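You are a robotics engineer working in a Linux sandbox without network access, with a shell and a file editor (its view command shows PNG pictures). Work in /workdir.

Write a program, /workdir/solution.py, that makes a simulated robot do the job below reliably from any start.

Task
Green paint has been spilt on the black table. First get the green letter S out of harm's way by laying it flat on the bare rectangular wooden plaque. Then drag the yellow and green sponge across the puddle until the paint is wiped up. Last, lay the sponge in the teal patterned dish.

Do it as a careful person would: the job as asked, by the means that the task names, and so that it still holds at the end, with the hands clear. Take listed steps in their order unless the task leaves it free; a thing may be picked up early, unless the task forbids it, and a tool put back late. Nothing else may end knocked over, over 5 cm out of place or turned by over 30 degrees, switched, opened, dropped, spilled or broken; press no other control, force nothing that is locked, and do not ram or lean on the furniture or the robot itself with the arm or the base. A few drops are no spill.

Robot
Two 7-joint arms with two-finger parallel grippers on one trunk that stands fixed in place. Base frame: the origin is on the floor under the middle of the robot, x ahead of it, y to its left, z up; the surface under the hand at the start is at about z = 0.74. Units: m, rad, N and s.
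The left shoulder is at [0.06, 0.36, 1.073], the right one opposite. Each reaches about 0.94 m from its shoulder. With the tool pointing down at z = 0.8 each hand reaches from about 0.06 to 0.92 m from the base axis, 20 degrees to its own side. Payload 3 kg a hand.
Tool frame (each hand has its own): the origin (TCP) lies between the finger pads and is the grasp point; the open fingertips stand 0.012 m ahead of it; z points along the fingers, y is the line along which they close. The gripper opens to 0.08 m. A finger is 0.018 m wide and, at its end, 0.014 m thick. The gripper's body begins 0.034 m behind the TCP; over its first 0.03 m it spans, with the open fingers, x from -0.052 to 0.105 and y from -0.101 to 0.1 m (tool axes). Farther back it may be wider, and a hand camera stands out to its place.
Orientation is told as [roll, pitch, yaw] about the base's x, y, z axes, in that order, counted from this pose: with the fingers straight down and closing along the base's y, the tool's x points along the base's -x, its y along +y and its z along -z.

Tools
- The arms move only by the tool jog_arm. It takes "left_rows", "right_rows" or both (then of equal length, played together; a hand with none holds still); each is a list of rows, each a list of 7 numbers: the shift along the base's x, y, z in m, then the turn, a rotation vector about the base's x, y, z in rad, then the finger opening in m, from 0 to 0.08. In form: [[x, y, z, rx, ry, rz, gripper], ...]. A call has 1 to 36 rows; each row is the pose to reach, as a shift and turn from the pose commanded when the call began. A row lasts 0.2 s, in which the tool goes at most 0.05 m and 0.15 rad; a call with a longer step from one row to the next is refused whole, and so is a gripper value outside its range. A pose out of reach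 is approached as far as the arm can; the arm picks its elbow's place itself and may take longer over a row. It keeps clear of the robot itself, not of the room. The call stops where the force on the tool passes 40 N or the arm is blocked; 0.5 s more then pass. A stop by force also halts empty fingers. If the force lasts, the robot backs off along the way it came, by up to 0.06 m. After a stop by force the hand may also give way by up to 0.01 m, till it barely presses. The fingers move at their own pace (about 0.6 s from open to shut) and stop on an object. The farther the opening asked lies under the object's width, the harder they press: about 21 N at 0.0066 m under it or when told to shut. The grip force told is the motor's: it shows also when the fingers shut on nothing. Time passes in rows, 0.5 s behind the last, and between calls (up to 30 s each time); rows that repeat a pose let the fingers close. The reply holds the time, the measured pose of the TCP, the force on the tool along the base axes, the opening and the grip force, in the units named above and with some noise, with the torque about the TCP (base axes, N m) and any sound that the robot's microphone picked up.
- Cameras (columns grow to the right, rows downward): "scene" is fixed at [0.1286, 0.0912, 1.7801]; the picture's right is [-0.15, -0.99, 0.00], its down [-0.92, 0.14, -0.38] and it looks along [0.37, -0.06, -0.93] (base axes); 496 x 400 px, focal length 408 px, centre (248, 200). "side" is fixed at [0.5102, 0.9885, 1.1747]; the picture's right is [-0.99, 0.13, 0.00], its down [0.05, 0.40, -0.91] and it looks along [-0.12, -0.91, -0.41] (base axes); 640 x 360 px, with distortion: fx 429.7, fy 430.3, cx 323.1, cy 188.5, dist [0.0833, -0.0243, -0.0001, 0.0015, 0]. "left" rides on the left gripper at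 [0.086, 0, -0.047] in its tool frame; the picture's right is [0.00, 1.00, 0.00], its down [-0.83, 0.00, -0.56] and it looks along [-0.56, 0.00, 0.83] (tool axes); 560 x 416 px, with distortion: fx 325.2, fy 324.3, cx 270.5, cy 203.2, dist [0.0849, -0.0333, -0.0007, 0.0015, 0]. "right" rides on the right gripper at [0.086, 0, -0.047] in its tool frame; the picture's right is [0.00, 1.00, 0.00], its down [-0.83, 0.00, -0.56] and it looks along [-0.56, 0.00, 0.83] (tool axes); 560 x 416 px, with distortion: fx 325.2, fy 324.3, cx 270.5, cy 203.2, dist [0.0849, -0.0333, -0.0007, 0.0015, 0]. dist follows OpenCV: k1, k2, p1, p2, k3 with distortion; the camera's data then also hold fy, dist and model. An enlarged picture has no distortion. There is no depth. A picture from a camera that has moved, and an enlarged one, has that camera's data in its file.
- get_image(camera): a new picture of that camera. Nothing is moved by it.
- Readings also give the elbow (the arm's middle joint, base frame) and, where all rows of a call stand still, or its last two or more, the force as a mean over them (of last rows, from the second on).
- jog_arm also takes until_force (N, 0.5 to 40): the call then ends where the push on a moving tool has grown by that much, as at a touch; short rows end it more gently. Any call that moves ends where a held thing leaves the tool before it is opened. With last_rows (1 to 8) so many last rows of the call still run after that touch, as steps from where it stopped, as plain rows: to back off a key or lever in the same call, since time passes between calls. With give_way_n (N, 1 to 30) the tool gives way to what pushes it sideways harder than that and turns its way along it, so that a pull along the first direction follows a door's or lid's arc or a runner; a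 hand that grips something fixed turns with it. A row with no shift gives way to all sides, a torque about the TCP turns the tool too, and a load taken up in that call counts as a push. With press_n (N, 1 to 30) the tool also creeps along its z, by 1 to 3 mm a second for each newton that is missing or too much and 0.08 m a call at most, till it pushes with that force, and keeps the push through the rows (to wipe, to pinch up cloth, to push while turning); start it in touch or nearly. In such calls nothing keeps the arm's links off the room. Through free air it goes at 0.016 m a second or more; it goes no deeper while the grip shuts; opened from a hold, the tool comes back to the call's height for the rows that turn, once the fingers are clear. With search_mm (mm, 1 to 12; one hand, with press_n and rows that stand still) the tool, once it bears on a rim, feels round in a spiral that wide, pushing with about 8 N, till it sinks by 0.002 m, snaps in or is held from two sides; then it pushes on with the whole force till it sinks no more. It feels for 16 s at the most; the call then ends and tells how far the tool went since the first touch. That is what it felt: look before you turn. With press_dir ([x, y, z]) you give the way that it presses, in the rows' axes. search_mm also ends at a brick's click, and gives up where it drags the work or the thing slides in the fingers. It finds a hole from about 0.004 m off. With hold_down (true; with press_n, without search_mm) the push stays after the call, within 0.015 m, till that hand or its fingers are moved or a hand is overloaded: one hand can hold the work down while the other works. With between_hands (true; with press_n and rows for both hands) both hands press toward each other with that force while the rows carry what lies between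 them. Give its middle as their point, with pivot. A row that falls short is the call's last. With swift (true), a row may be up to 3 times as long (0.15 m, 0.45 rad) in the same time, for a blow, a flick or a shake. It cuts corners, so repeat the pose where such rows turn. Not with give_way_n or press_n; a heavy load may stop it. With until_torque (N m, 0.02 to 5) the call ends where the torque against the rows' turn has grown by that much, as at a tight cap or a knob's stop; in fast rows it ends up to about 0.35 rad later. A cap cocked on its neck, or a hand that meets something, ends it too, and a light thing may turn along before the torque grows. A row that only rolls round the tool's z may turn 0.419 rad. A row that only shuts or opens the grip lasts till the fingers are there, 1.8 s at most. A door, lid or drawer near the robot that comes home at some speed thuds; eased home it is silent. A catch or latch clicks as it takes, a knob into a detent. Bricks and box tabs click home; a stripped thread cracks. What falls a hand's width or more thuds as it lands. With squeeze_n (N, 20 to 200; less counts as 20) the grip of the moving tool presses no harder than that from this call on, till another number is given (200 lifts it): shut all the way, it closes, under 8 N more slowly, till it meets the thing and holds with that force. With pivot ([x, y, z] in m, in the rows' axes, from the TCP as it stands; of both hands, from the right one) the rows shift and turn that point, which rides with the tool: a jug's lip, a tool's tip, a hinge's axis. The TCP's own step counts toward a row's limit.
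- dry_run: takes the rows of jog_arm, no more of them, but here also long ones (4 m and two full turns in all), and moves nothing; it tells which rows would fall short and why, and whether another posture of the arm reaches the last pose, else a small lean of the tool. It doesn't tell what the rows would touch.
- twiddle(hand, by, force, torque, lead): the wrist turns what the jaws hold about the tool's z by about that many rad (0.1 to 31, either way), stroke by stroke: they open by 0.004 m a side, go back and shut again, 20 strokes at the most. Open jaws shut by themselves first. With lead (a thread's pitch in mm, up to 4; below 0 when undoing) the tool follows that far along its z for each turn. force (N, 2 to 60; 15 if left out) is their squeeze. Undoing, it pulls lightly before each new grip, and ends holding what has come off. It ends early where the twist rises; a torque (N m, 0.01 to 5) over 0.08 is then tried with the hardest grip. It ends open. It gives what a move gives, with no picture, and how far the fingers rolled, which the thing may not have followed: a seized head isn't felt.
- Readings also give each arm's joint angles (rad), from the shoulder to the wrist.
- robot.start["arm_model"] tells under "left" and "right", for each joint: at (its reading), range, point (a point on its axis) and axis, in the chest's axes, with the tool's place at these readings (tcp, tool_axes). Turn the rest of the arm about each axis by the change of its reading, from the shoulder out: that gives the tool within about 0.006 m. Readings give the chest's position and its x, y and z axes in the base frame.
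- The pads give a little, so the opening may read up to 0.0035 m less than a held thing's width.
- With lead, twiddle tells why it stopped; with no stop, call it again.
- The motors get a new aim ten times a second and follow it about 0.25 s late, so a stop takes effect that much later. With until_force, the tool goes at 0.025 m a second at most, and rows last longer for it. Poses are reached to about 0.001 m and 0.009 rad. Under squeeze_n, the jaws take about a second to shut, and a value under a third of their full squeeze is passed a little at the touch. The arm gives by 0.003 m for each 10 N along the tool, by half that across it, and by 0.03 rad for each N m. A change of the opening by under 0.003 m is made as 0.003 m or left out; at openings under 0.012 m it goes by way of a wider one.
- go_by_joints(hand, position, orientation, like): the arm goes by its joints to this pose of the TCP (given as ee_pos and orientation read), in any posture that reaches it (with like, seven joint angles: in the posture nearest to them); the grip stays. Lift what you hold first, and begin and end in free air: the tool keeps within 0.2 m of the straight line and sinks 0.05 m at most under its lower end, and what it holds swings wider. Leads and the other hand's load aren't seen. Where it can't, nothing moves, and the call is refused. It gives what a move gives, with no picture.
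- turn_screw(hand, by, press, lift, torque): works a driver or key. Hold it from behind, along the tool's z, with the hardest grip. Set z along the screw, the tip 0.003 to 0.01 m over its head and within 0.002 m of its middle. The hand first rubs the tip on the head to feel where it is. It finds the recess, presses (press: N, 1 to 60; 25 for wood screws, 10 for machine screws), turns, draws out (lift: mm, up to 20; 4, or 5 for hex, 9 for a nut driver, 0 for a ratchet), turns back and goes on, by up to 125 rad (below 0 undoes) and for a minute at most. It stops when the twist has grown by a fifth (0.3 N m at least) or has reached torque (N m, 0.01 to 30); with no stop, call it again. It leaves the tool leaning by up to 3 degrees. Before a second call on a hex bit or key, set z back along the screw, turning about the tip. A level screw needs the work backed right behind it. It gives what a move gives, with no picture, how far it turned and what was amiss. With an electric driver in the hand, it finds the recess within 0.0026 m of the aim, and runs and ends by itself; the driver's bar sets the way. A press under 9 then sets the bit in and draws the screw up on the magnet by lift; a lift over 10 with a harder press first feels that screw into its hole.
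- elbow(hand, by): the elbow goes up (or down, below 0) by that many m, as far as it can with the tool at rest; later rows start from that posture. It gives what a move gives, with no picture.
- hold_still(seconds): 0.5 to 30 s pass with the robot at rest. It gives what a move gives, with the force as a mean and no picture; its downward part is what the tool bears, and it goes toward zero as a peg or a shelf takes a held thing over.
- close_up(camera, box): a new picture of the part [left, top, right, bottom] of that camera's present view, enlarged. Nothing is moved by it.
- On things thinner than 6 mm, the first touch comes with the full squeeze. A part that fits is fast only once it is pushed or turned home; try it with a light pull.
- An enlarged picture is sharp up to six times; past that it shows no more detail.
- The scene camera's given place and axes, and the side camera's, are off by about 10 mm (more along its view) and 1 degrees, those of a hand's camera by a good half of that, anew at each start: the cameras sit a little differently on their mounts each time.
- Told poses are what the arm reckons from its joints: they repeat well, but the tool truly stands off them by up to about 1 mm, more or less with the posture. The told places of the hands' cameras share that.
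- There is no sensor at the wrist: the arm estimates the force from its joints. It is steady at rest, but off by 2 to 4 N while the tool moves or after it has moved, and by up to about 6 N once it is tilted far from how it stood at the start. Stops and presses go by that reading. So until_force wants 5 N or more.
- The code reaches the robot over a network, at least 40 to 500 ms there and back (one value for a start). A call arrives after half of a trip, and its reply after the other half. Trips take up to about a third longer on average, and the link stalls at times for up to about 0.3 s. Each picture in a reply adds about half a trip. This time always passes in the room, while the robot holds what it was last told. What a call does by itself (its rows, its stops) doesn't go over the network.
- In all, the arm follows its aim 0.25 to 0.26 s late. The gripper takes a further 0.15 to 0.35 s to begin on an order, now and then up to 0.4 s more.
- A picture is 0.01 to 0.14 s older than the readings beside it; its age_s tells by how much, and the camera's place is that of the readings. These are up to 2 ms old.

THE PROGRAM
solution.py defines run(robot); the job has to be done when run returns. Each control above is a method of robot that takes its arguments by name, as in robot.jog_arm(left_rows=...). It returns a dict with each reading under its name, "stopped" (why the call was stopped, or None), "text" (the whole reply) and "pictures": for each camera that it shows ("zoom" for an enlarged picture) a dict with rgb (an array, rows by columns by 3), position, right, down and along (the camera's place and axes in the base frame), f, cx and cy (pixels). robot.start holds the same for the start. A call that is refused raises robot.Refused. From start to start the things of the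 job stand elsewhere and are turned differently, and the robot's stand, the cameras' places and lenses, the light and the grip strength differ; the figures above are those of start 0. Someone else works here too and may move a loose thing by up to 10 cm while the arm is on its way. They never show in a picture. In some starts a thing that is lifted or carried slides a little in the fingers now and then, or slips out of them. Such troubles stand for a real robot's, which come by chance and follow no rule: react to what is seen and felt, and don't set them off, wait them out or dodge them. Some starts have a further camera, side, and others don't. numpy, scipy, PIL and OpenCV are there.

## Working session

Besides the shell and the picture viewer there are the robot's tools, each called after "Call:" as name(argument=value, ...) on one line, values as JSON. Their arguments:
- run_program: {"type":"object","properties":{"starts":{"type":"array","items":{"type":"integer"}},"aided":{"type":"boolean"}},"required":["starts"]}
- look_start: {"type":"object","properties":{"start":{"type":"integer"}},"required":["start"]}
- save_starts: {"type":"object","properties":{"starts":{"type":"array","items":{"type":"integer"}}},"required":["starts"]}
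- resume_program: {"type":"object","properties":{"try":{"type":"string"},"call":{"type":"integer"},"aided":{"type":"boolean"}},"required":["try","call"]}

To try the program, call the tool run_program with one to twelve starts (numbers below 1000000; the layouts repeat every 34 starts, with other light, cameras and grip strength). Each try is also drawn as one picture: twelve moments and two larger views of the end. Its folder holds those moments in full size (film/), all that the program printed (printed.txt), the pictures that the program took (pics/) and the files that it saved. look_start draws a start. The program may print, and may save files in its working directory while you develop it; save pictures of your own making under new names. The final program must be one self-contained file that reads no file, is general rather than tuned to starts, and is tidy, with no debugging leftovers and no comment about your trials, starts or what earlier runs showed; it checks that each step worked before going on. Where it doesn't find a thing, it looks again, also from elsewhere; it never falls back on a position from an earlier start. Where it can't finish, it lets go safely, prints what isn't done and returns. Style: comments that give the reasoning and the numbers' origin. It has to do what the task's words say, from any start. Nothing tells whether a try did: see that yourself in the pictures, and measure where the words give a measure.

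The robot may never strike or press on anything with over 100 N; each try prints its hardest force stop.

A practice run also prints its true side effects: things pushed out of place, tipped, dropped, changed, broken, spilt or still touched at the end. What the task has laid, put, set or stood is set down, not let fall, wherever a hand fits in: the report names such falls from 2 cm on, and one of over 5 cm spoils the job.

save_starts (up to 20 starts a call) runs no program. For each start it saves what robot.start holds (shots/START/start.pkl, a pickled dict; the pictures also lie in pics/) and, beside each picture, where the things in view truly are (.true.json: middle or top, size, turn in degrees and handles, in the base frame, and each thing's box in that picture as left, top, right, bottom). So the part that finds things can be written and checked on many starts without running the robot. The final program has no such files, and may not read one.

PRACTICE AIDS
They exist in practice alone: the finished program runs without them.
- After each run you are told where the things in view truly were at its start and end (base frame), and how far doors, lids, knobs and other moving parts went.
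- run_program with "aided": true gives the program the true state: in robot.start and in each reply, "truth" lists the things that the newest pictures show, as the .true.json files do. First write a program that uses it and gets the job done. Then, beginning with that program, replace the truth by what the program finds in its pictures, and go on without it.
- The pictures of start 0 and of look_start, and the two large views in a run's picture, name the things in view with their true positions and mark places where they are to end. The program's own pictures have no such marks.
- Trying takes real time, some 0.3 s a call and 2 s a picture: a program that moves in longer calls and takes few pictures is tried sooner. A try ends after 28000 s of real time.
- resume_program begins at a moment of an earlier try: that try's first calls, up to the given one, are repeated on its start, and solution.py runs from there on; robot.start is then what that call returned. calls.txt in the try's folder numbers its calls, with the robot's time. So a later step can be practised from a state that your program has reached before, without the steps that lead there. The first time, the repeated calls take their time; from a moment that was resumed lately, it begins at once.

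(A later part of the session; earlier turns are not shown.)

Call:
run_program(starts=[108,114,128,129,132,107,104,112,118,122,125,130])

```text
start 108: the program ran to its end; ended at 417 s after 174 calls; force stops 0; side effects: letter i was pushed out of place; picture: runs/019_start108/film.png
truly, at the start (base frame, m): daisy letter middle [0.738, -0.026, 0.758], turned -90.0 degrees; bare plaque middle [0.519, 0.319, 0.749], turned 29.0 degrees; sponge middle [0.489, -0.134, 0.756]; patterned dish top [0.548, -0.353, 0.745], turned 78.0 degrees; filler crumb middle [0.569, 0.152, 0.741], turned -90.0 degrees; stencilled serif letter middle [0.613, 0.106, 0.755], turned -90.0 degrees; patterned dish middle [0.548, -0.353, 0.75], turned 78.0 degrees; mosaic letter middle [0.718, 0.272, 0.755], turned -90.0 degrees; filler crumb middle [0.712, -0.132, 0.741], turned -39.0 degrees; flowered mug middle [0.811, -0.195, 0.791], turned -154.0 degrees; tub lid middle [0.804, 0.11, 0.789], turned -144.0 degrees; filler tub middle [0.804, 0.11, 0.765], turned -144.0 degrees; stencilled tee letter middle [0.715, 0.399, 0.755], turned -90.0 degrees
truly, at the end (base frame, m): daisy letter middle [0.519, 0.319, 0.776], turned -60.0 degrees; bare plaque middle [0.519, 0.319, 0.749], turned 29.0 degrees; sponge middle [0.548, -0.354, 0.761]; patterned dish top [0.548, -0.353, 0.745], turned 78.0 degrees; patterned dish middle [0.548, -0.353, 0.75], turned 78.0 degrees
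truly, parts that move: phone cover turns from 0 (shut) to 175 (open) degrees: -0 at the start, -0 to -0 on the way, -0 at the end
the letter S has moved
Done.

start 114: the program ran to its end; ended at 380 s after 164 calls; force stops 0; side effects: none; picture: runs/019_start114/film.png
truly, at the start (base frame, m): daisy letter middle [0.688, -0.026, 0.758], turned -90.0 degrees; bare plaque middle [0.468, 0.339, 0.749], turned 83.0 degrees; sponge middle [0.476, -0.192, 0.756]; patterned dish top [0.487, -0.433, 0.745], turned 126.0 degrees; stencilled serif letter middle [0.563, 0.106, 0.755], turned -90.0 degrees; filler crumb middle [0.519, 0.152, 0.741], turned -90.0 degrees; tub lid middle [0.754, 0.11, 0.789], turned -144.0 degrees; mosaic letter middle [0.668, 0.272, 0.755], turned -90.0 degrees; filler tub middle [0.754, 0.11, 0.765], turned -144.0 degrees; patterned dish middle [0.487, -0.433, 0.75], turned 126.0 degrees; jar lid middle [0.878, 0.032, 0.805], turned -97.0 degrees; stencilled tee letter middle [0.665, 0.399, 0.755], turned -90.0 degrees; filler crumb middle [0.662, -0.132, 0.741], turned -39.0 degrees; flowered mug middle [0.761, -0.195, 0.791], turned -154.0 degrees; mint paint jar middle [0.878, 0.032, 0.775], turned -97.0 degrees; jar lid middle [0.917, 0.284, 0.819], turned -155.0 degrees
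truly, at the end (base frame, m): daisy letter middle [0.466, 0.339, 0.776], turned -3.0 degrees; bare plaque middle [0.468, 0.339, 0.749], turned 83.0 degrees; sponge middle [0.487, -0.433, 0.761]; patterned dish top [0.487, -0.433, 0.745], turned 126.0 degrees; patterned dish middle [0.487, -0.433, 0.75], turned 126.0 degrees; filler crumb middle [0.586, 0.489, 0.741], turned 14.0 degrees; stencilled tee letter middle [0.665, 0.399, 0.755], turned -90.0 degrees
truly, parts that move: phone cover turns from 0 (shut) to 175 (open) degrees: -0 at the start, -0 to -0 on the way, -0 at the end
Done.

start 128: the program ran to its end; ended at 371 s after 148 calls; force stops 0; side effects: none; picture: runs/019_start128/film.png
truly, at the start (base frame, m): daisy letter middle [0.638, -0.026, 0.758], turned -90.0 degrees; bare plaque middle [0.417, 0.318, 0.749], turned 173.0 degrees; sponge middle [0.41, -0.167, 0.756]; patterned dish top [0.453, -0.456, 0.745], turned -113.0 degrees; patterned dish middle [0.453, -0.456, 0.75], turned -113.0 degrees; stencilled serif letter middle [0.513, 0.106, 0.755], turned -90.0 degrees; filler crumb middle [0.469, 0.152, 0.741], turned -90.0 degrees; tub lid middle [0.704, 0.11, 0.789], turned -144.0 degrees; flowered mug middle [0.711, -0.195, 0.791], turned -154.0 degrees; filler tub middle [0.704, 0.11, 0.765], turned -144.0 degrees; mosaic letter middle [0.618, 0.272, 0.755], turned -90.0 degrees; filler crumb middle [0.612, -0.132, 0.741], turned -39.0 degrees; jar lid middle [0.828, 0.032, 0.805], turned -97.0 degrees; mint paint jar middle [0.828, 0.032, 0.775], turned -97.0 degrees; painted crate middle [0.88, -0.439, 0.829], turned -150.0 degrees; stencilled tee letter middle [0.615, 0.399, 0.755], turned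 -90.0 degrees
truly, at the end (base frame, m): daisy letter middle [0.417, 0.319, 0.776], turned -95.0 degrees; bare plaque middle [0.417, 0.318, 0.749], turned 173.0 degrees; sponge middle [0.455, -0.456, 0.761]; patterned dish top [0.453, -0.456, 0.745], turned -113.0 degrees; patterned dish middle [0.453, -0.456, 0.75], turned -113.0 degrees; stencilled tee letter middle [0.615, 0.399, 0.755], turned -90.0 degrees
truly, parts that move: phone cover turns from 0 (shut) to 175 (open) degrees: -0 at the start, -0 to -0 on the way, -0 at the end
Done.

start 129: the program ran to its end; ended at 365 s after 144 calls; force stops 0; side effects: none; picture: runs/019_start129/film.png
truly, at the start (base frame, m): daisy letter middle [0.688, -0.026, 0.758], turned -90.0 degrees; bare plaque middle [0.497, 0.304, 0.749], turned -110.0 degrees; sponge middle [0.513, -0.164, 0.756]; patterned dish top [0.452, -0.498, 0.745], turned 102.0 degrees; patterned dish middle [0.452, -0.498, 0.75], turned 102.0 degrees; stencilled serif letter middle [0.563, 0.107, 0.755], turned -90.0 degrees; filler crumb middle [0.519, 0.152, 0.741], turned -90.0 degrees; flowered mug middle [0.761, -0.195, 0.791], turned -154.0 degrees; filler crumb middle [0.662, -0.132, 0.741], turned -39.0 degrees; tub lid middle [0.754, 0.111, 0.789], turned -144.0 degrees; mosaic letter middle [0.668, 0.273, 0.755], turned -90.0 degrees; filler tub middle [0.754, 0.111, 0.765], turned -144.0 degrees
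truly, at the end (base frame, m): daisy letter middle [0.496, 0.304, 0.776], turned -18.0 degrees; bare plaque middle [0.497, 0.304, 0.749], turned -110.0 degrees; sponge middle [0.454, -0.497, 0.761]; patterned dish top [0.452, -0.498, 0.745], turned 102.0 degrees; patterned dish middle [0.452, -0.498, 0.75], turned 102.0 degrees; stencilled tee letter middle [0.665, 0.399, 0.755], turned -90.0 degrees
truly, parts that move: phone cover turns from 0 (shut) to 175 (open) degrees: -0 at the start, -0 to -0 on the way, -0 at the end
Done.

start 132: the program ran to its end; ended at 432 s after 158 calls; force stops 0; side effects: none; picture: runs/019_start132/film.png
truly, at the start (base frame, m): daisy letter middle [0.688, -0.026, 0.758], turned -90.0 degrees; bare plaque middle [0.515, 0.298, 0.749], turned -86.0 degrees; sponge middle [0.511, -0.18, 0.756]; patterned dish top [0.47, -0.415, 0.745], turned 78.0 degrees; mosaic letter middle [0.668, 0.272, 0.755], turned -90.0 degrees; tub lid middle [0.754, 0.11, 0.789], turned -144.0 degrees; flowered mug middle [0.761, -0.195, 0.791], turned -154.0 degrees; stencilled serif letter middle [0.563, 0.106, 0.755], turned -90.0 degrees; filler tub middle [0.754, 0.11, 0.765], turned -144.0 degrees; patterned dish middle [0.47, -0.415, 0.75], turned 78.0 degrees; stencilled tee letter middle [0.665, 0.399, 0.755], turned -90.0 degrees; filler crumb middle [0.662, -0.132, 0.741], turned -39.0 degrees; jar lid middle [0.917, 0.284, 0.819], turned -155.0 degrees; jar lid middle [0.878, 0.032, 0.805], turned -97.0 degrees; painted crate middle [0.93, -0.439, 0.829], turned -150.0 degrees; sage paint jar middle [0.917, 0.284, 0.782], turned -155.0 degrees
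truly, at the end (base frame, m): daisy letter middle [0.515, 0.298, 0.776], turned 4.0 degrees; bare plaque middle [0.515, 0.298, 0.749], turned -86.0 degrees; sponge middle [0.47, -0.415, 0.761]; patterned dish top [0.47, -0.415, 0.745], turned 78.0 degrees; patterned dish middle [0.47, -0.415, 0.75], turned 78.0 degrees; stencilled tee letter middle [0.665, 0.399, 0.755], turned -90.0 degrees
truly, parts that move: phone cover turns from 0 (shut) to 175 (open) degrees: -0 at the start, -0 to -0 on the way, -0 at the end
Done.

start 107: the program ran to its end; ended at 330 s after 143 calls; force stops 0; side effects: none; picture: runs/019_start107/film.png
truly, at the start (base frame, m): daisy letter middle [0.688, 0.024, 0.758], turned -90.0 degrees; bare plaque middle [0.465, 0.34, 0.749], turned -94.0 degrees; sponge middle [0.512, -0.115, 0.756]; patterned dish top [0.445, -0.286, 0.745], turned -92.0 degrees; flowered mug middle [0.761, -0.145, 0.791], turned -154.0 degrees; mosaic letter middle [0.668, 0.322, 0.755], turned -90.0 degrees; filler crumb middle [0.662, -0.082, 0.741], turned -39.0 degrees; patterned dish middle [0.445, -0.286, 0.75], turned -92.0 degrees; stencilled serif letter middle [0.563, 0.156, 0.755], turned -90.0 degrees; filler crumb middle [0.519, 0.202, 0.741], turned -90.0 degrees; tub lid middle [0.754, 0.16, 0.789], turned -144.0 degrees; stencilled tee letter middle [0.665, 0.449, 0.755], turned -90.0 degrees; filler tub middle [0.754, 0.16, 0.765], turned -144.0 degrees; jar lid middle [0.917, 0.334, 0.819], turned -155.0 degrees; filler crumb middle [0.586, 0.539, 0.741], turned 14.0 degrees; jar lid middle [0.878, 0.082, 0.805], turned -97.0 degrees
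truly, at the end (base frame, m): daisy letter middle [0.463, 0.34, 0.776], turned -1.0 degrees; bare plaque middle [0.465, 0.34, 0.749], turned -94.0 degrees; sponge middle [0.445, -0.285, 0.761]; patterned dish top [0.445, -0.286, 0.745], turned -92.0 degrees; stencilled tee letter middle [0.665, 0.449, 0.755], turned -90.0 degrees; patterned dish middle [0.445, -0.286, 0.75], turned -92.0 degrees
truly, parts that move: phone cover turns from 0 (shut) to 175 (open) degrees: -0 at the start, -0 to -0 on the way, -0 at the end
Done.

start 104: the program ran to its end; ended at 365 s after 149 calls; force stops 0; side effects: none; picture: runs/019_start104/film.png
truly, at the start (base frame, m): daisy letter middle [0.72, 0.062, 0.758], turned -83.0 degrees; bare plaque middle [0.468, 0.409, 0.749], turned -121.0 degrees; sponge middle [0.458, -0.111, 0.756]; patterned dish top [0.483, -0.348, 0.745], turned 16.0 degrees; stencilled serif letter middle [0.563, 0.206, 0.755], turned -90.0 degrees; tub lid middle [0.754, 0.21, 0.789], turned -144.0 degrees; filler crumb middle [0.519, 0.252, 0.741], turned -90.0 degrees; mosaic letter middle [0.668, 0.372, 0.755], turned -90.0 degrees; filler tub middle [0.754, 0.21, 0.765], turned -144.0 degrees; patterned dish middle [0.483, -0.348, 0.75], turned 16.0 degrees; flowered mug middle [0.761, -0.095, 0.791], turned -154.0 degrees; stencilled tee letter middle [0.665, 0.499, 0.755], turned -90.0 degrees; jar lid middle [0.878, 0.132, 0.805], turned -97.0 degrees; mint paint jar middle [0.878, 0.132, 0.775], turned -97.0 degrees; filler crumb middle [0.662, -0.032, 0.741], turned -39.0 degrees; jar lid middle [0.917, 0.384, 0.819], turned -155.0 degrees
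truly, at the end (base frame, m): daisy letter middle [0.467, 0.41, 0.776], turned -29.0 degrees; bare plaque middle [0.468, 0.409, 0.749], turned -121.0 degrees; sponge middle [0.482, -0.346, 0.761]; patterned dish top [0.483, -0.348, 0.745], turned 16.0 degrees; stencilled tee letter middle [0.665, 0.499, 0.755], turned -90.0 degrees; patterned dish middle [0.483, -0.348, 0.75], turned 16.0 degrees; mosaic letter middle [0.668, 0.372, 0.755], turned -90.0 degrees
truly, parts that move: phone cover turns from 0 (shut) to 175 (open) degrees: -0 at the start, -0 to -0 on the way, -0 at the end
Done.

start 112: the program ran to its end; ended at 352 s after 149 calls; force stops 0; side effects: none; picture: runs/019_start112/film.png
truly, at the start (base frame, m): daisy letter middle [0.743, 0.014, 0.758], turned -89.0 degrees; bare plaque middle [0.51, 0.339, 0.749], turned 12.0 degrees; sponge middle [0.594, -0.173, 0.756]; patterned dish top [0.561, -0.38, 0.745], turned 94.0 degrees; patterned dish middle [0.561, -0.38, 0.75], turned 94.0 degrees; stencilled serif letter middle [0.613, 0.156, 0.755], turned -90.0 degrees; filler crumb middle [0.569, 0.202, 0.741], turned -90.0 degrees; mosaic letter middle [0.718, 0.322, 0.755], turned -90.0 degrees; tub lid middle [0.804, 0.16, 0.789], turned -144.0 degrees; flowered mug middle [0.811, -0.145, 0.791], turned -154.0 degrees; filler tub middle [0.804, 0.16, 0.765], turned -144.0 degrees; filler crumb middle [0.712, -0.082, 0.741], turned -39.0 degrees; stencilled tee letter middle [0.715, 0.449, 0.755], turned -90.0 degrees; jar lid middle [0.928, 0.082, 0.805], turned -97.0 degrees; jar lid middle [0.967, 0.334, 0.819], turned -155.0 degrees; painted crate middle [0.98, -0.389, 0.829], turned -150.0 degrees
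truly, at the end (base frame, m): daisy letter middle [0.509, 0.341, 0.776], turned -74.0 degrees; bare plaque middle [0.51, 0.339, 0.749], turned 12.0 degrees; sponge middle [0.558, -0.337, 0.761]; patterned dish top [0.561, -0.38, 0.745], turned 94.0 degrees; patterned dish middle [0.561, -0.38, 0.75], turned 94.0 degrees; stencilled tee letter middle [0.715, 0.449, 0.755], turned -90.0 degrees
truly, parts that move: phone cover turns from 0 (shut) to 175 (open) degrees: -0 at the start, -0 to -0 on the way, -0 at the end
Done.

start 118: the program ran to its end; ended at 370 s after 156 calls; force stops 0; side effects: none; picture: runs/019_start118/film.png
truly, at the start (base frame, m): daisy letter middle [0.722, 0.005, 0.758], turned 96.0 degrees; bare plaque middle [0.463, 0.39, 0.749], turned 90.0 degrees; sponge middle [0.447, -0.118, 0.756]; patterned dish top [0.478, -0.417, 0.745], turned 81.0 degrees; mosaic letter middle [0.668, 0.323, 0.755], turned -90.0 degrees; tub lid middle [0.754, 0.161, 0.789], turned -144.0 degrees; stencilled serif letter middle [0.563, 0.157, 0.755], turned -90.0 degrees; filler tub middle [0.754, 0.161, 0.765], turned -144.0 degrees; patterned dish middle [0.478, -0.417, 0.75], turned 81.0 degrees; stencilled tee letter middle [0.665, 0.449, 0.755], turned -90.0 degrees; jar lid middle [0.917, 0.334, 0.819], turned -155.0 degrees; flowered mug middle [0.761, -0.145, 0.791], turned -154.0 degrees; jar lid middle [0.878, 0.083, 0.805], turned -97.0 degrees; sage paint jar middle [0.917, 0.334, 0.782], turned -155.0 degrees; mint paint jar middle [0.878, 0.083, 0.775], turned -97.0 degrees; filler crumb middle [0.662, -0.082, 0.741], turned -39.0 degrees
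truly, at the end (base frame, m): daisy letter middle [0.464, 0.391, 0.776], turned -178.0 degrees; bare plaque middle [0.463, 0.39, 0.749], turned 90.0 degrees; sponge middle [0.478, -0.417, 0.761]; patterned dish top [0.478, -0.417, 0.745], turned 81.0 degrees; filler crumb middle [0.586, 0.539, 0.741], turned 14.0 degrees; patterned dish middle [0.478, -0.417, 0.75], turned 81.0 degrees; stencilled tee letter middle [0.665, 0.449, 0.755], turned -90.0 degrees
truly, parts that move: phone cover turns from 0 (shut) to 175 (open) degrees: -0 at the start, -0 to -0 on the way, -0 at the end
Done.

start 122: the program ran to its end; ended at 417 s after 167 calls; force stops 0; side effects: none; picture: runs/019_start122/film.png
truly, at the start (base frame, m): daisy letter middle [0.688, 0.024, 0.758], turned -90.0 degrees; bare plaque middle [0.478, 0.422, 0.749], turned 106.0 degrees; sponge middle [0.462, -0.129, 0.756]; patterned dish top [0.544, -0.373, 0.745], turned 86.0 degrees; mosaic letter middle [0.668, 0.322, 0.755], turned -90.0 degrees; filler crumb middle [0.519, 0.202, 0.741], turned -90.0 degrees; stencilled serif letter middle [0.563, 0.156, 0.755], turned -90.0 degrees; stencilled tee letter middle [0.665, 0.449, 0.755], turned -90.0 degrees; tub lid middle [0.754, 0.16, 0.789], turned -144.0 degrees; filler tub middle [0.754, 0.16, 0.765], turned -144.0 degrees; patterned dish middle [0.544, -0.373, 0.75], turned 86.0 degrees; flowered mug middle [0.761, -0.145, 0.791], turned -154.0 degrees; filler crumb middle [0.662, -0.082, 0.741], turned -39.0 degrees; jar lid middle [0.917, 0.334, 0.819], turned -155.0 degrees; sage paint jar middle [0.917, 0.334, 0.782], turned -155.0 degrees; jar lid middle [0.878, 0.082, 0.805], turned -97.0 degrees
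truly, at the end (base frame, m): daisy letter middle [0.476, 0.42, 0.776], turned 17.0 degrees; bare plaque middle [0.478, 0.422, 0.749], turned 107.0 degrees; sponge middle [0.547, -0.331, 0.761]; patterned dish top [0.544, -0.373, 0.745], turned 86.0 degrees; filler crumb middle [0.586, 0.539, 0.741], turned 14.0 degrees; patterned dish middle [0.544, -0.373, 0.75], turned 86.0 degrees; stencilled tee letter middle [0.665, 0.449, 0.755], turned -90.0 degrees
truly, parts that move: phone cover turns from 0 (shut) to 175 (open) degrees: -0 at the start, -0 to -0 on the way, -0 at the end
Done.

start 125: the program ran to its end; ended at 325 s after 138 calls; force stops 0; side effects: none; picture: runs/019_start125/film.png
truly, at the start (base frame, m): daisy letter middle [0.588, 0.024, 0.758], turned -90.0 degrees; bare plaque middle [0.36, 0.402, 0.749], turned -6.0 degrees; sponge middle [0.382, -0.149, 0.756]; patterned dish top [0.383, -0.348, 0.745], turned -150.0 degrees; flowered mug middle [0.661, -0.145, 0.791], turned -154.0 degrees; tub lid middle [0.654, 0.16, 0.789], turned -144.0 degrees; filler crumb middle [0.562, -0.082, 0.741], turned -39.0 degrees; mosaic letter middle [0.568, 0.323, 0.755], turned -90.0 degrees; filler tub middle [0.654, 0.16, 0.765], turned -144.0 degrees; jar lid middle [0.817, 0.334, 0.819], turned -155.0 degrees; patterned dish middle [0.383, -0.348, 0.75], turned -150.0 degrees; stencilled tee letter middle [0.565, 0.449, 0.755], turned -90.0 degrees; stencilled serif letter middle [0.463, 0.157, 0.755], turned -90.0 degrees; sage paint jar middle [0.817, 0.334, 0.782], turned -155.0 degrees; jar lid middle [0.778, 0.082, 0.805], turned -97.0 degrees; black paintbrush middle [0.893, 0.178, 0.829], turned -129.0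 degrees
truly, at the end (base frame, m): daisy letter middle [0.358, 0.403, 0.776], turned -94.0 degrees; bare plaque middle [0.36, 0.402, 0.749], turned -6.0 degrees; sponge middle [0.384, -0.347, 0.761]; patterned dish top [0.383, -0.348, 0.745], turned -150.0 degrees; filler crumb middle [0.486, 0.539, 0.741], turned 14.0 degrees; stencilled tee letter middle [0.565, 0.449, 0.755], turned -90.0 degrees; patterned dish middle [0.383, -0.348, 0.75], turned -150.0 degrees; mosaic letter middle [0.568, 0.323, 0.755], turned -90.0 degrees
truly, parts that move: phone cover turns from 0 (shut) to 175 (open) degrees: -0 at the start, -0 to -0 on the way, -0 at the end
Done.

start 130: the program ran to its end; ended at 337 s after 144 calls; force stops 0; side effects: none; picture: runs/019_start130/film.png
truly, at the start (base frame, m): daisy letter middle [0.738, 0.024, 0.758], turned -90.0 degrees; bare plaque middle [0.516, 0.408, 0.749], turned -87.0 degrees; sponge middle [0.503, -0.152, 0.756]; patterned dish top [0.525, -0.384, 0.745], turned 125.0 degrees; patterned dish middle [0.525, -0.384, 0.75], turned 125.0 degrees; mosaic letter middle [0.718, 0.322, 0.755], turned -90.0 degrees; stencilled serif letter middle [0.613, 0.156, 0.755], turned -90.0 degrees; filler crumb middle [0.569, 0.202, 0.741], turned -90.0 degrees; filler crumb middle [0.712, -0.082, 0.741], turned -39.0 degrees; tub lid middle [0.804, 0.16, 0.789], turned -144.0 degrees; flowered mug middle [0.811, -0.145, 0.791], turned -154.0 degrees; stencilled tee letter middle [0.715, 0.449, 0.755], turned -90.0 degrees; filler tub middle [0.804, 0.16, 0.765], turned -144.0 degrees; jar lid middle [0.967, 0.334, 0.819], turned -155.0 degrees
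truly, at the end (base frame, m): daisy letter middle [0.515, 0.407, 0.776], turned 6.0 degrees; bare plaque middle [0.516, 0.408, 0.749], turned -87.0 degrees; sponge middle [0.526, -0.383, 0.761]; patterned dish top [0.525, -0.384, 0.745], turned 125.0 degrees; filler crumb middle [0.636, 0.539, 0.741], turned 14.0 degrees; patterned dish middle [0.525, -0.384, 0.75], turned 125.0 degrees; stencilled tee letter middle [0.715, 0.449, 0.755], turned -90.0 degrees
truly, parts that move: phone cover turns from 0 (shut) to 175 (open) degrees: -0 at the start, -0 to -0 on the way, -0 at the end
Done.
```

View /workdir/runs/019_start108/film.png

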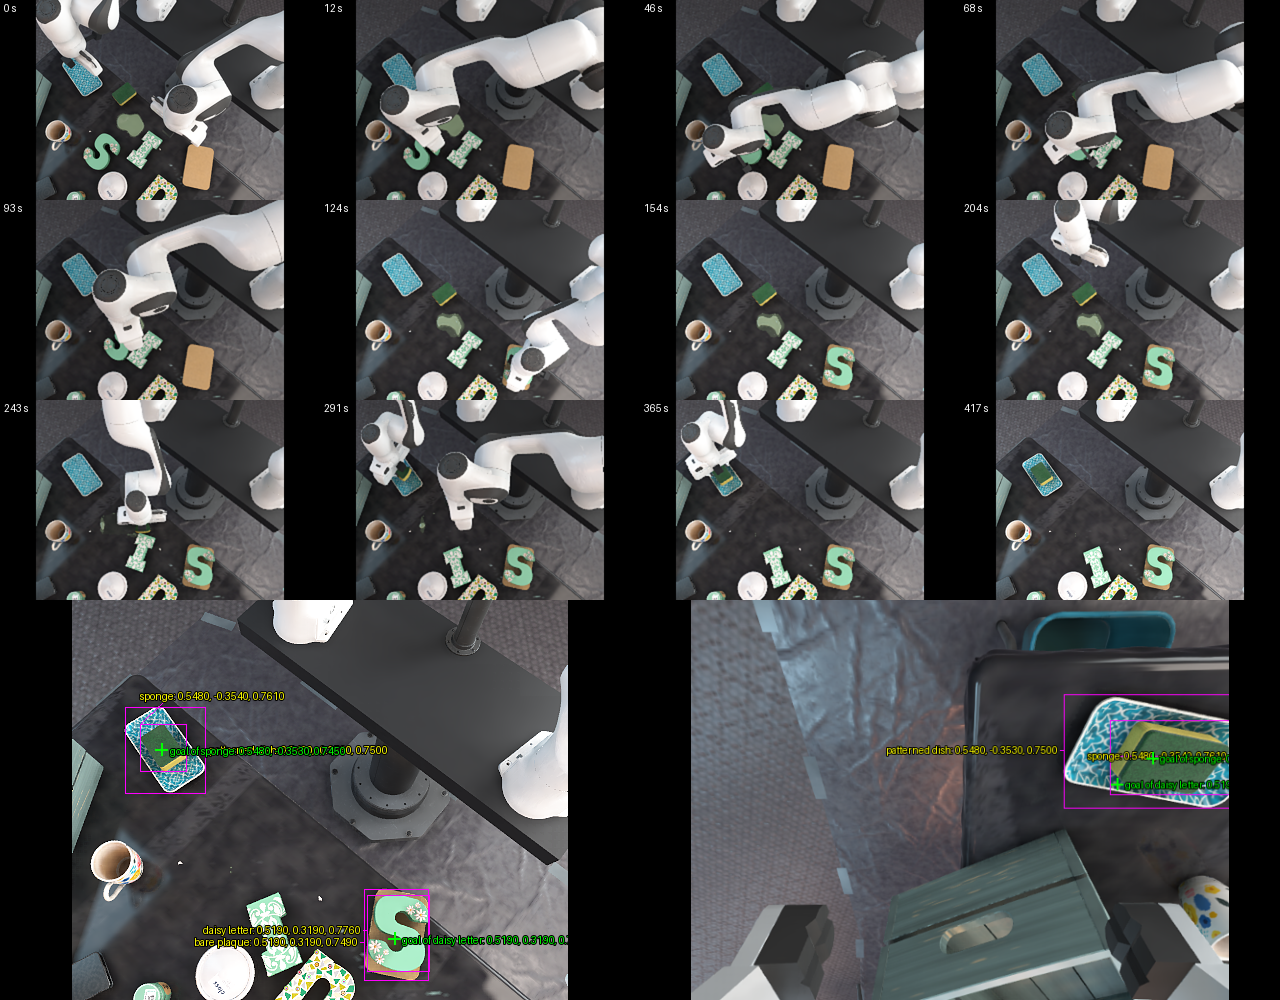

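```bash
cd /workdir; grep -v " picture " runs/019_start108/dev_log.txt | cut -c1-190 | sed -n 1,175p
```

```text
1 t3.4 left 14  [0.4498, 0.6004, 1.0503] [-0.002, 0.0, 0.0] F [1.5, -0.9, 0.7] 0.0799 0.1 
2 t6.5 right 12  [0.4499, -0.6006, 1.0502] [0.002, 0.002, 0.0] F [0.3, 0.9, -0.2] 0.0799 0.1 
4 t11.7 left 19  [0.6565, -0.0144, 0.9999] [-0.004, 0.002, -0.121] F [-0.6, 0.1, 0.1] 0.0799 0.0 
6 t15.4 left 13  [0.7206, 0.0143, 0.9506] [-0.003, 0.002, -1.011] F [0.4, 0.0, 0.4] 0.0799 0.0 
8 t19.4 left 14  [0.7498, -0.0132, 0.8998] [-0.005, -0.002, -1.916] F [1.5, 0.5, -0.3] 0.0799 0.1 
   measure . left letter S [ 0.7278 -0.023   0.74  ] -> Fit(P(0.7385 -0.0262 0.7400 y0.3 t0.0) s0.85 e2.39)
10 t26.4 left 27  [0.4454, 0.3094, 0.9802] [0.0, 0.0, 0.101] F [-0.4, -1.0, -0.2] 0.0799 0.1 
12 t31.2 left 19  [0.5102, 0.3501, 0.931] [-0.002, -0.002, -1.293] F [-0.8, -0.1, 0.2] 0.0799 0.1 
   measure . left plaque [0.5063 0.316  0.74  ] -> Fit(P(0.5190 0.3187 0.7400 y29.6 t0.0) s1.00 e2.00)
14 t34.8 left 12  [0.6733, 0.0105, 1.0599] [0.0, 0.0, -0.515] F [-0.3, 0.5, 0.9] 0.0799 0.0 
16 t36.5 left 4  [0.646, 0.0843, 1.0598] [-0.002, -0.002, -0.515] F [0.1, -0.8, 0.4] 0.0799 0.0 
18 t38.4 left 5  [0.5963, -0.0037, 1.0597] [0.0, 0.0, -0.517] F [0.1, 0.9, 0.1] 0.0799 0.2 
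   can_pick . left letter S -> True
   roomiest . left [P(0.7355 -0.0262 0.7620 y-103.7 t0.0), P(0.7355 -0.0262 0.7620 y76.3 t0.0)] [0.0005, 0.0026] -> P(0.7355 -0.0262 0.7620 y-103.7 t0.0)
20 t46.0 left 21  [0.7355, -0.0263, 0.8234] [0.002, -0.004, -1.808] F [-0.6, 0.1, 0.9] 0.0356 0.1 
   still? letter S Fit(P(0.7338 -0.0279 0.7400 y11.8 t0.0) s0.10 e0.07) shift 0.0050
   pick . left letter S RAISED the letter S has moved
22 t47.4 left 2  [0.7354, -0.0267, 0.8396] [0.002, -0.004, -1.808] F [0.4, 1.9, -0.4] 0.0356 0.1 
23 t49.2 left 3  [0.7354, -0.0267, 0.8396] [0.002, -0.004, -1.808] F [0.3, 1.6, 0.0] 0.0794 0.2 
24 t55.3 left 27  [0.4501, 0.6004, 1.0495] [-0.002, -0.002, 0.0] F [0.1, -0.5, -0.3] 0.0794 0.0 
25 t56.1 right 1  [0.4499, -0.5997, 1.0501] [0.0, 0.002, 0.0] F [-1.9, -0.1, -0.6] 0.0799 0.0 
26 t57.4 right 3  [0.4499, -0.5997, 1.0501] [0.0, 0.002, 0.0] F [-2.0, 0.0, -0.8] 0.0799 0.1 
27 t58.6 right 3  [0.4499, -0.5997, 1.0501] [0.0, 0.002, 0.0] F [-2.0, -0.2, -0.6] 0.0799 0.2 
28 t63.2 left 19  [0.681, -0.0075, 0.9798] [-0.002, 0.0, -0.317] F [-0.5, 0.5, 0.9] 0.0794 0.1 
30 t68.2 left 19  [0.6624, 0.0434, 0.9302] [0.0, -0.002, -1.726] F [0.5, 0.7, 0.2] 0.0794 0.1 
   measure . left letter S [ 0.7385 -0.0262  0.74  ] -> Fit(P(0.6567 0.0110 0.7400 y-1.0 t0.0) s0.82 e1.47)
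32 t73.6 left 19  [0.5996, 0.0303, 0.9799] [0.001, 0.0, -0.33] F [1.0, 0.2, 0.0] 0.0794 0.2 
34 t78.5 left 19  [0.6614, 0.0439, 0.931] [0.003, 0.002, -1.732] F [-1.2, -0.8, -0.7] 0.0794 0.0 
   measure . left letter S [0.6567 0.011  0.74  ] -> Fit(P(0.6565 0.0113 0.7400 y-0.7 t0.0) s0.77 e1.46)
36 t84.9 left 24  [0.4583, 0.312, 0.9803] [0.003, -0.002, 0.114] F [0.1, -1.0, -0.5] 0.0794 0.0 
38 t89.7 left 19  [0.5097, 0.3501, 0.9302] [0.0, 0.0, -1.29] F [-0.3, -1.1, 1.4] 0.0794 0.0 
   measure . left plaque [0.519  0.3187 0.74  ] -> Fit(P(0.5190 0.3186 0.7400 y29.6 t0.0) s1.00 e2.00)
40 t93.1 left 11  [0.5913, 0.0485, 1.06] [0.001, 0.002, -0.531] F [0.0, 0.2, -0.4] 0.0794 0.1 
42 t94.9 left 4  [0.5648, 0.1226, 1.06] [0.0, -0.002, -0.531] F [1.6, -0.7, 0.3] 0.0794 0.1 
44 t96.8 left 5  [0.5143, 0.0359, 1.0605] [0.002, 0.0, -0.531] F [-0.6, 1.2, 0.6] 0.0794 0.0 
   can_pick . left letter S -> True
   roomiest . left [P(0.6535 0.0114 0.7620 y-104.7 t0.0), P(0.6535 0.0114 0.7620 y75.3 t0.0)] [0.0005, 0.0026] -> P(0.6535 0.0114 0.7620 y-104.7 t0.0)
46 t105.0 left 21  [0.6533, 0.011, 0.8225] [0.002, -0.003, -1.826] F [0.0, -0.6, 0.4] 0.0354 0.1 
   still? letter S Fit(P(0.6564 0.0111 0.7400 y-1.1 t0.0) s0.86 e0.64) shift 0.0002
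48 t106.2 left 1  [0.6539, 0.0113, 0.7951] [0.002, -0.003, -1.826] F [0.2, 0.7, 1.2] 0.0354 0.1 
   still? letter S Fit(P(0.6566 0.0111 0.7400 y-1.0 t0.0) s0.72 e0.41) shift 0.0003
50 t109.5 left 12 {'until_force': 8} [0.6536, 0.0109, 0.762] [0.002, -0.003, -1.826] F [1.1, 0.3, 1.3] 0.0354 0.1 
   feel left P(0.6535 0.0114 0.7620 y-104.7 t0.0) 8 -> 0.0005
51 t111.2 left 3  [0.6535, 0.011, 0.7621] [0.002, -0.003, -1.826] F [0.6, 0.5, 1.4] 0.0278 37.3 
52 t112.8 left 5  [0.6526, 0.0115, 0.8242] [0.0, -0.003, -1.826] F [0.5, -1.2, -1.7] 0.0278 37.2 
   pick . left letter S -> None
   roomiest . left [P(0.5164 0.3171 0.7800 y-74.4 t0.0), P(0.5216 0.3201 0.7800 y105.6 t0.0)] [0.0002, 0.0014] -> P(0.5164 0.3171 0.7800 y-74.4 t0.0)
53 t117.1 left 18  [0.5189, 0.3183, 0.8248] [-0.002, 0.0, -1.3] F [0.9, 0.2, -2.8] 0.0275 37.2 
   still? plaque Fit(P(0.5194 0.3186 0.7400 y29.5 t0.0) s0.98 e0.36) shift 0.0003
55 t118.8 left 4  [0.5169, 0.3169, 0.8252] [-0.004, 0.002, -1.3] F [0.2, 0.1, -3.0] 0.0275 37.0 
56 t122.8 left 19 {'until_force': 6} [0.5169, 0.3167, 0.7803] [0.0, 0.0, -1.302] F [1.1, -1.2, -1.6] 0.0275 36.6 stopped in row 17 (left hand): the force on the tool changed by as much as wa
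   feel left P(0.5164 0.3171 0.7680 y-74.4 t0.0) -> 0.0123
   touch_down . left P(0.5164 0.3171 0.7800 y-74.4 t0.0) -> None
57 t123.7 left 1  [0.5169, 0.3167, 0.7804] [0.0, 0.002, -1.302] F [1.0, -1.2, -1.7] 0.0275 37.0 
58 t125.5 left 3  [0.5169, 0.3167, 0.7804] [0.0, 0.0, -1.302] F [0.6, -0.3, 0.0] 0.0327 0.1 
59 t127.4 left 6  [0.5163, 0.3169, 0.8205] [0.0, 0.0, -1.302] F [-0.2, -0.4, -1.0] 0.0327 0.1 
60 t129.2 left 3  [0.5163, 0.3169, 0.8204] [0.0, 0.002, -1.302] F [-0.3, -0.4, -1.0] 0.0799 0.0 
   release left -> None
   lay . left plaque -> None
61 t134.3 left 22  [0.4582, 0.312, 0.9804] [0.004, 0.0, 0.114] F [-0.3, -0.7, -0.5] 0.0799 0.1 
63 t139.1 left 19  [0.5146, 0.3491, 0.9308] [0.0, 0.002, -1.291] F [-0.3, 0.2, -0.1] 0.0799 0.1 
   measure . left letter S [0.5195 0.3182 0.7583] -> Fit(P(0.5190 0.3181 0.7580 y30.7 t0.0) s0.90 e1.68)
65 t144.7 left 19  [0.4579, 0.3117, 0.9798] [0.002, 0.0, 0.11] F [1.3, 0.4, 0.6] 0.0799 0.1 
67 t149.5 left 19  [0.5098, 0.3504, 0.9301] [0.0, 0.003, -1.288] F [0.2, 0.0, 1.4] 0.0799 0.1 
   measure . left plaque [0.519  0.3186 0.74  ] -> Fit(P(0.5193 0.3189 0.7400 y29.6 t0.0) s1.00 e0.81)
69 t154.3 left 18  [0.4492, 0.6004, 1.0495] [-0.005, 0.0, 0.005] F [-0.5, -1.6, -0.5] 0.0799 0.1 
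70 t158.5 left 18  [0.4846, -0.0235, 1.0097] [-0.004, 0.002, 0.059] F [0.4, 0.3, 1.0] 0.0799 0.0 
72 t161.9 left 12  [0.5051, 0.033, 1.0098] [0.0, 0.002, -0.747] F [-0.3, -2.3, 0.1] 0.0799 0.0 
74 t165.2 left 12  [0.5596, 0.0578, 1.0101] [-0.002, 0.002, -1.545] F [-1.0, -1.1, 0.1] 0.0799 0.1 
76 t168.7 left 13  [0.51, 0.0251, 1.0599] [0.004, -0.005, -0.637] F [0.5, -0.3, 0.1] 0.0799 0.1 
78 t170.4 left 4  [0.492, 0.1006, 1.0599] [-0.002, -0.002, -0.637] F [-1.5, -1.1, 0.1] 0.0799 0.0 
80 t172.3 left 5  [0.4317, 0.0208, 1.0597] [0.0, -0.002, -0.637] F [-0.1, -0.6, 0.9] 0.0799 0.1 
82 t179.0 left 17  [0.4492, 0.601, 1.05] [-0.004, 0.003, 0.002] F [0.7, 0.0, 0.6] 0.0799 0.1 
   find_puddle . -> None
83 t182.0 right 10  [0.415, -0.2954, 1.1195] [-0.002, 0.003, -0.368] F [-0.8, 0.2, -0.6] 0.0799 0.1 
85 t185.8 right 13  [0.4484, -0.4049, 1.0698] [0.003, 0.003, 0.522] F [-0.6, -0.2, -0.2] 0.0799 0.1 
87 t189.4 right 13  [0.5286, -0.4357, 1.0193] [0.002, 0.0, 1.412] F [-0.3, 0.2, 0.0] 0.0799 0.0 
   measure . right dish [ 0.5436 -0.3458  0.74  ] -> Fit(P(0.5470 -0.3531 0.7400 y77.7 t0.0) s0.93 e2.78)
89 t194.4 right 19  [0.5769, -0.3527, 1.1696] [0.006, 0.0, 0.014] F [-0.3, 0.1, -1.2] 0.0799 0.0 
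91 t196.1 right 4  [0.5164, -0.3039, 1.1694] [0.004, 0.0, 0.016] F [0.4, 0.8, 0.1] 0.0799 0.1 
93 t198.0 right 5  [0.5175, -0.4041, 1.1699] [0.006, 0.0, 0.016] F [0.7, 1.7, -0.5] 0.0799 0.0 
95 t203.6 right 11  [0.4245, -0.1499, 0.9796] [-0.003, 0.005, 0.295] F [-0.1, 0.1, 0.0] 0.0799 0.2 
97 t208.4 right 19  [0.493, -0.1674, 0.93] [0.0, 0.0, 1.688] F [0.1, -0.4, 0.6] 0.0799 0.0 
   measure . right sponge [ 0.4829 -0.132   0.74  ] -> Fit(P(0.4888 -0.1343 0.7400 y171.4 t0.0) s0.99 e1.98)
   roomiest . right [P(0.4888 -0.1343 0.7660 y171.4 t0.0), P(0.4888 -0.1343 0.7660 y-8.6 t0.0)] [0.0017, 0.0014] -> P(0.4888 -0.1343 0.7660 y-8.6 t0.0)
99 t215.3 right 27  [0.4889, -0.1345, 0.8262] [0.001, 0.002, -0.149] F [0.2, -0.4, 0.0] 0.0759 0.1 
   still? sponge Fit(P(0.4901 -0.1337 0.7400 y171.4 t0.0) s0.97 e0.97) shift 0.0014
101 t216.4 right 1  [0.4895, -0.1348, 0.7995] [0.003, 0.0, -0.149] F [0.1, 0.2, 0.0] 0.0759 0.1 
   still? sponge Fit(P(0.4904 -0.1336 0.7400 y171.5 t0.0) s0.97 e0.84) shift 0.0017
103 t219.6 right 11 {'until_force': 8} [0.4892, -0.135, 0.7662] [0.001, 0.0, -0.149] F [-0.2, -0.7, 0.8] 0.0759 0.0 
   feel right P(0.4888 -0.1343 0.7660 y-8.6 t0.0) 8 -> 0.0008
104 t221.4 right 3  [0.489, -0.1351, 0.7667] [0.001, 0.0, -0.149] F [-0.7, 0.0, 2.6] 0.04 7.1 
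105 t222.7 right 3  [0.489, -0.1352, 0.8002] [0.001, 0.0, -0.149] F [-0.5, 0.7, -2.0] 0.0397 6.9 
   pick . right sponge -> None
   plan_stroke . arr(2611, 3) -> [P(0.4971 0.0477 0.7660 y45.0 t0.0), P(0.6396 -0.0949 0.7660 y45.0 t0.0), arr(2611,)]
106 t226.0 right 13  [0.4972, 0.0476, 0.8002] [-0.003, 0.004, 0.784] F [0.5, -0.1, -0.5] 0.0397 6.5 
107 t229.6 right 16 {'until_force': 6} [0.4977, 0.0478, 0.7664] [-0.002, 0.002, 0.782] F [0.4, 1.4, 2.4] 0.04 7.6 stopped in row 15 (right hand): the force on the tool changed by as much as 
   feel right P(0.4971 0.0477 0.7540 y45.0 t0.0) -> 0.0124
   touch_down . right P(0.4971 0.0477 0.7660 y45.0 t0.0) -> None
108 t237.1 right 34 {'press_n': 6} [0.6389, -0.0934, 0.7609] [0.005, -0.002, 0.787] F [-2.6, 4.5, 6.0] 0.04 7.3 
109 t243.1 right 27 {'press_n': 6} [0.528, 0.0173, 0.7609] [-0.002, -0.002, 0.784] F [2.9, -2.4, 6.2] 0.04 7.7 
110 t244.4 right 3  [0.5252, 0.0175, 0.797] [0.002, 0.0, 0.786] F [-0.8, 0.5, -1.5] 0.0397 6.6 
   plan_stroke . arr(551, 3) -> [P(0.4764 0.0054 0.7660 y90.0 t0.0), P(0.6544 0.0054 0.7660 y90.0 t0.0), arr(551,)]
111 t247.3 right 11  [0.477, 0.0062, 0.8003] [-0.003, 0.0, 1.573] F [-0.2, 0.8, -0.2] 0.0397 6.0 
112 t251.0 right 16 {'until_force': 6} [0.4779, 0.0061, 0.7655] [-0.003, 0.0, 1.569] F [-0.3, 0.3, 2.5] 0.04 6.6 stopped in row 15 (right hand): the force on the tool changed by as much as w
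   feel right P(0.4764 0.0054 0.7540 y90.0 t0.0) -> 0.0116
   touch_down . right P(0.4764 0.0054 0.7660 y90.0 t0.0) -> None
113 t257.7 right 30 {'press_n': 6} [0.6525, 0.0064, 0.7611] [0.0, 0.0, 1.571] F [-4.7, 0.2, 6.2] 0.04 7.4 
114 t262.9 right 23 {'press_n': 6} [0.5194, 0.0045, 0.761] [-0.009, 0.002, 1.576] F [3.6, 0.5, 5.9] 0.04 8.1 
115 t264.2 right 3  [0.5171, 0.0032, 0.796] [-0.002, 0.003, 1.576] F [-0.2, -0.4, -0.9] 0.0397 5.9 
   plan_stroke . arr(187, 3) -> [P(0.4893 -0.0773 0.7660 y105.0 t0.0), P(0.6085 -0.0453 0.7660 y105.0 t0.0), arr(187,)]
116 t266.1 right 6  [0.4897, -0.0768, 0.8006] [-0.003, 0.0, 1.831] F [0.8, 1.1, -1.0] 0.0397 6.2 
117 t269.6 right 16 {'until_force': 6} [0.4901, -0.0763, 0.7665] [-0.002, 0.0, 1.831] F [-1.2, 0.4, 2.0] 0.04 6.6 stopped in row 14 (right hand): the force on the tool changed by as much as 
   feel right P(0.4893 -0.0773 0.7540 y105.0 t0.0) -> 0.0126
   touch_down . right P(0.4893 -0.0773 0.7660 y105.0 t0.0) -> None
118 t274.5 right 21 {'press_n': 6} [0.6069, -0.0455, 0.7615] [0.003, 0.0, 1.831] F [-4.2, -1.4, 5.8] 0.04 7.5 
119 t277.9 right 14 {'press_n': 6} [0.5312, -0.0661, 0.7614] [-0.005, -0.002, 1.829] F [3.8, 0.7, 5.8] 0.04 7.1 
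120 t279.2 right 3  [0.5289, -0.0668, 0.7968] [0.0, 0.0, 1.831] F [-0.6, 0.1, -2.3] 0.0397 6.0 
   plan_stroke . arr(17, 3) -> None
   roomiest . right list13 arr(13,) -> P(0.5466 -0.3590 0.8000 y104.9 t0.0)
121 t283.5 right 16  [0.5461, -0.3594, 0.7996] [0.002, -0.002, 1.833] F [-0.1, 0.8, -0.3] 0.0397 6.7 
122 t288.0 left 18  [0.4925, -0.0241, 1.0095] [-0.003, 0.0, 0.06] F [-0.2, 0.0, 0.4] 0.0799 0.0 
124 t291.3 left 12  [0.5128, 0.0324, 1.0102] [0.0, 0.005, -0.736] F [-1.3, -0.2, 1.2] 0.0799 0.0 
126 t294.6 left 12  [0.5667, 0.058, 1.0099] [-0.005, 0.005, -1.539] F [0.5, -0.6, 0.6] 0.0799 0.2 
128 t299.7 left 21  [0.4493, 0.6006, 1.0501] [-0.002, 0.007, 0.002] F [-0.2, -1.2, 0.9] 0.0799 0.0 
   paint_left . -> arr(324, 3)
   plan_stroke . arr(324, 3) -> [P(0.6556 -0.1818 0.7660 y0.0 t0.0), P(0.6556 -0.0458 0.7660 y0.0 t0.0), arr(324,)]
129 t305.1 right 23  [0.6552, -0.1821, 0.7994] [-0.004, 0.002, 0.007] F [0.2, -1.0, -0.9] 0.0397 6.1 
130 t308.8 right 16 {'until_force': 6} [0.6566, -0.1815, 0.7654] [-0.002, -0.002, 0.0] F [0.8, 0.3, 2.5] 0.04 7.6 stopped in row 15 (right hand): the force on the tool changed by as much as 
   feel right P(0.6556 -0.1818 0.7540 y0.0 t0.0) -> 0.0114
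   touch_down . right P(0.6556 -0.1818 0.7660 y0.0 t0.0) -> None
131 t314.0 right 23 {'press_n': 6} [0.6561, -0.048, 0.761] [-0.005, -0.003, 0.0] F [-0.5, -4.0, 5.5] 0.04 7.8 
132 t317.9 right 16 {'press_n': 6} [0.6547, -0.1373, 0.7603] [0.009, -0.002, 0.001] F [-0.2, 4.6, 6.8] 0.0402 7.4 
133 t319.1 right 3  [0.654, -0.1401, 0.7963] [0.004, 0.002, 0.002] F [1.1, 0.3, -1.5] 0.0397 7.1 
   plan_stroke . arr(9, 3) -> [P(0.5477 -0.0882 0.7660 y60.0 t0.0), P(0.6218 -0.1310 0.7660 y60.0 t0.0), arr(9,)]
134 t322.6 right 14  [0.5474, -0.0882, 0.8005] [0.006, -0.002, 1.047] F [0.1, 0.3, -1.4] 0.0397 6.4 
135 t326.1 right 16 {'until_force': 6} [0.5487, -0.0881, 0.7667] [0.007, -0.002, 1.044] F [0.9, 0.7, 1.4] 0.04 7.0 stopped in row 14 (right hand): the force on the tool changed by as much as
   feel right P(0.5477 -0.0882 0.7540 y60.0 t0.0) -> 0.0127
   touch_down . right P(0.5477 -0.0882 0.7660 y60.0 t0.0) -> None
136 t329.8 right 15 {'press_n': 6} [0.6199, -0.1295, 0.7614] [-0.003, 0.002, 1.051] F [-4.1, 2.3, 5.5] 0.04 7.5 
137 t332.0 right 8 {'press_n': 6} [0.5852, -0.1105, 0.7612] [-0.012, 0.0, 1.049] F [3.4, -1.5, 4.7] 0.04 7.6 
138 t333.2 right 3  [0.5834, -0.1101, 0.7962] [-0.002, -0.002, 1.049] F [1.1, 0.5, -1.1] 0.0397 6.3 
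   roomiest . right list13 arr(13,) -> P(0.5466 -0.3590 0.8000 y60.1 t0.0)
139 t336.7 right 14  [0.5464, -0.3579, 0.8002] [0.0, 0.004, 1.051] F [-0.3, 1.0, -0.2] 0.0397 6.2 
140 t341.7 left 18  [0.4925, -0.0223, 1.01] [0.0, 0.009, 0.061] F [-0.8, -1.7, -0.1] 0.0799 0.2 
142 t345.8 left 12  [0.5135, 0.0314, 1.0102] [-0.002, 0.0, -0.738] F [-0.2, 0.2, 0.9] 0.0799 0.1 
144 t349.0 left 12  [0.5686, 0.0564, 1.0105] [-0.003, 0.0, -1.539] F [-0.8, -1.9, -0.5] 0.0799 0.0 
146 t354.1 left 21  [0.4495, 0.5989, 1.0506] [-0.003, -0.003, 0.0] F [-0.4, -2.6, 0.2] 0.0799 0.0 
   paint_left . -> arr(4, 3)
   roomiest . right list182 list182 -> P(0.5470 -0.3531 0.7710 y77.7 t0.0)
147 t355.8 right 5  [0.5381, -0.392, 0.8004] [0.0, 0.007, 1.354] F [-0.2, 1.3, -1.2] 0.0397 6.1 
   still? dish Fit(P(0.5475 -0.3511 0.7400 y77.6 t0.0) s1.00 e0.31) shift 0.0021
149 t357.5 right 4  [0.5467, -0.3531, 0.8004] [0.002, 0.007, 1.351] F [-1.2, 0.3, -0.8] 0.0397 6.6 
150 t360.9 right 14 {'until_force': 6} [0.5482, -0.3528, 0.7698] [-0.002, 0.005, 1.352] F [-0.5, 0.7, 2.3] 0.04 7.7 stopped in row 13 (right hand): the force on the tool changed by as much a
   feel right P(0.5470 -0.3531 0.7590 y77.7 t0.0) -> 0.0109
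   touch_down . right P(0.5470 -0.3531 0.7710 y77.7 t0.0) -> None
151 t361.7 right 1  [0.5473, -0.3529, 0.772] [0.0, 0.007, 1.351] F [0.5, -0.3, 0.6] 0.0397 6.8 
152 t363.4 right 3  [0.547, -0.353, 0.7718] [0.0, 0.007, 1.351] F [0.2, 0.2, -1.1] 0.0678 0.1 
153 t365.2 right 6  [0.5468, -0.3533, 0.8117] [0.0, 0.007, 1.351] F [-0.4, 0.9, -1.3] 0.0678 0.0 
154 t366.7 right 3  [0.5468, -0.3533, 0.8119] [0.0, 0.007, 1.351] F [-0.3, 1.0, -1.2] 0.0799 0.1 
   release right -> None
   lay . right dish -> None
155 t372.1 right 24  [0.4229, -0.3292, 1.1002] [0.0, -0.007, -0.178] F [0.8, 0.9, -2.0] 0.0799 0.2 
157 t376.9 right 19  [0.5123, -0.4458, 1.0504] [-0.003, -0.003, 1.219] F [0.9, 0.2, 0.8] 0.0799 0.1 
   measure . right dish [ 0.547  -0.3531  0.74  ] -> Fit(P(0.5470 -0.3533 0.7400 y77.7 t0.0) s0.92 e1.84)
159 t381.8 right 19  [0.4885, -0.3416, 0.9805] [0.0, -0.005, -0.185] F [0.0, -1.0, -1.2] 0.0799 0.0 
161 t386.8 right 19  [0.5391, -0.3849, 0.9301] [0.003, -0.004, 1.216] F [0.7, -0.7, -0.5] 0.0799 0.1 
   measure . right sponge [ 0.5482 -0.3529  0.7438] -> Fit(P(0.5473 -0.3536 0.7450 y77.9 t0.0) s0.90 e1.81)
163 t391.6 right 17  [0.4501, -0.6004, 1.0498] [-0.002, -0.004, 0.003] F [-0.6, 1.6, -0.7] 0.0799 0.0 
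164 t394.3 left 10  [0.4581, 0.3098, 0.9802] [-0.002, -0.007, 0.11] F [-0.7, -0.4, -0.8] 0.0799 0.0 
166 t399.2 left 19  [0.5153, 0.3505, 0.9299] [0.0, 0.005, -1.296] F [-0.3, -0.8, 0.1] 0.0799 0.0 
   measure . left letter S [0.519  0.3181 0.758 ] -> Fit(P(0.5190 0.3181 0.7580 y30.7 t0.0) s0.91 e1.69)
168 t404.7 left 19  [0.4592, 0.312, 0.9803] [-0.002, 0.002, 0.11] F [0.1, 0.1, 0.4] 0.0799 0.1 
170 t409.6 left 19  [0.5102, 0.3499, 0.9305] [0.0, 0.0, -1.293] F [0.4, -0.7, 1.5] 0.0799 0.1 
   measure . left plaque [0.5193 0.3189 0.74  ] -> Fit(P(0.5194 0.3187 0.7400 y29.5 t0.0) s1.00 e0.81)
```

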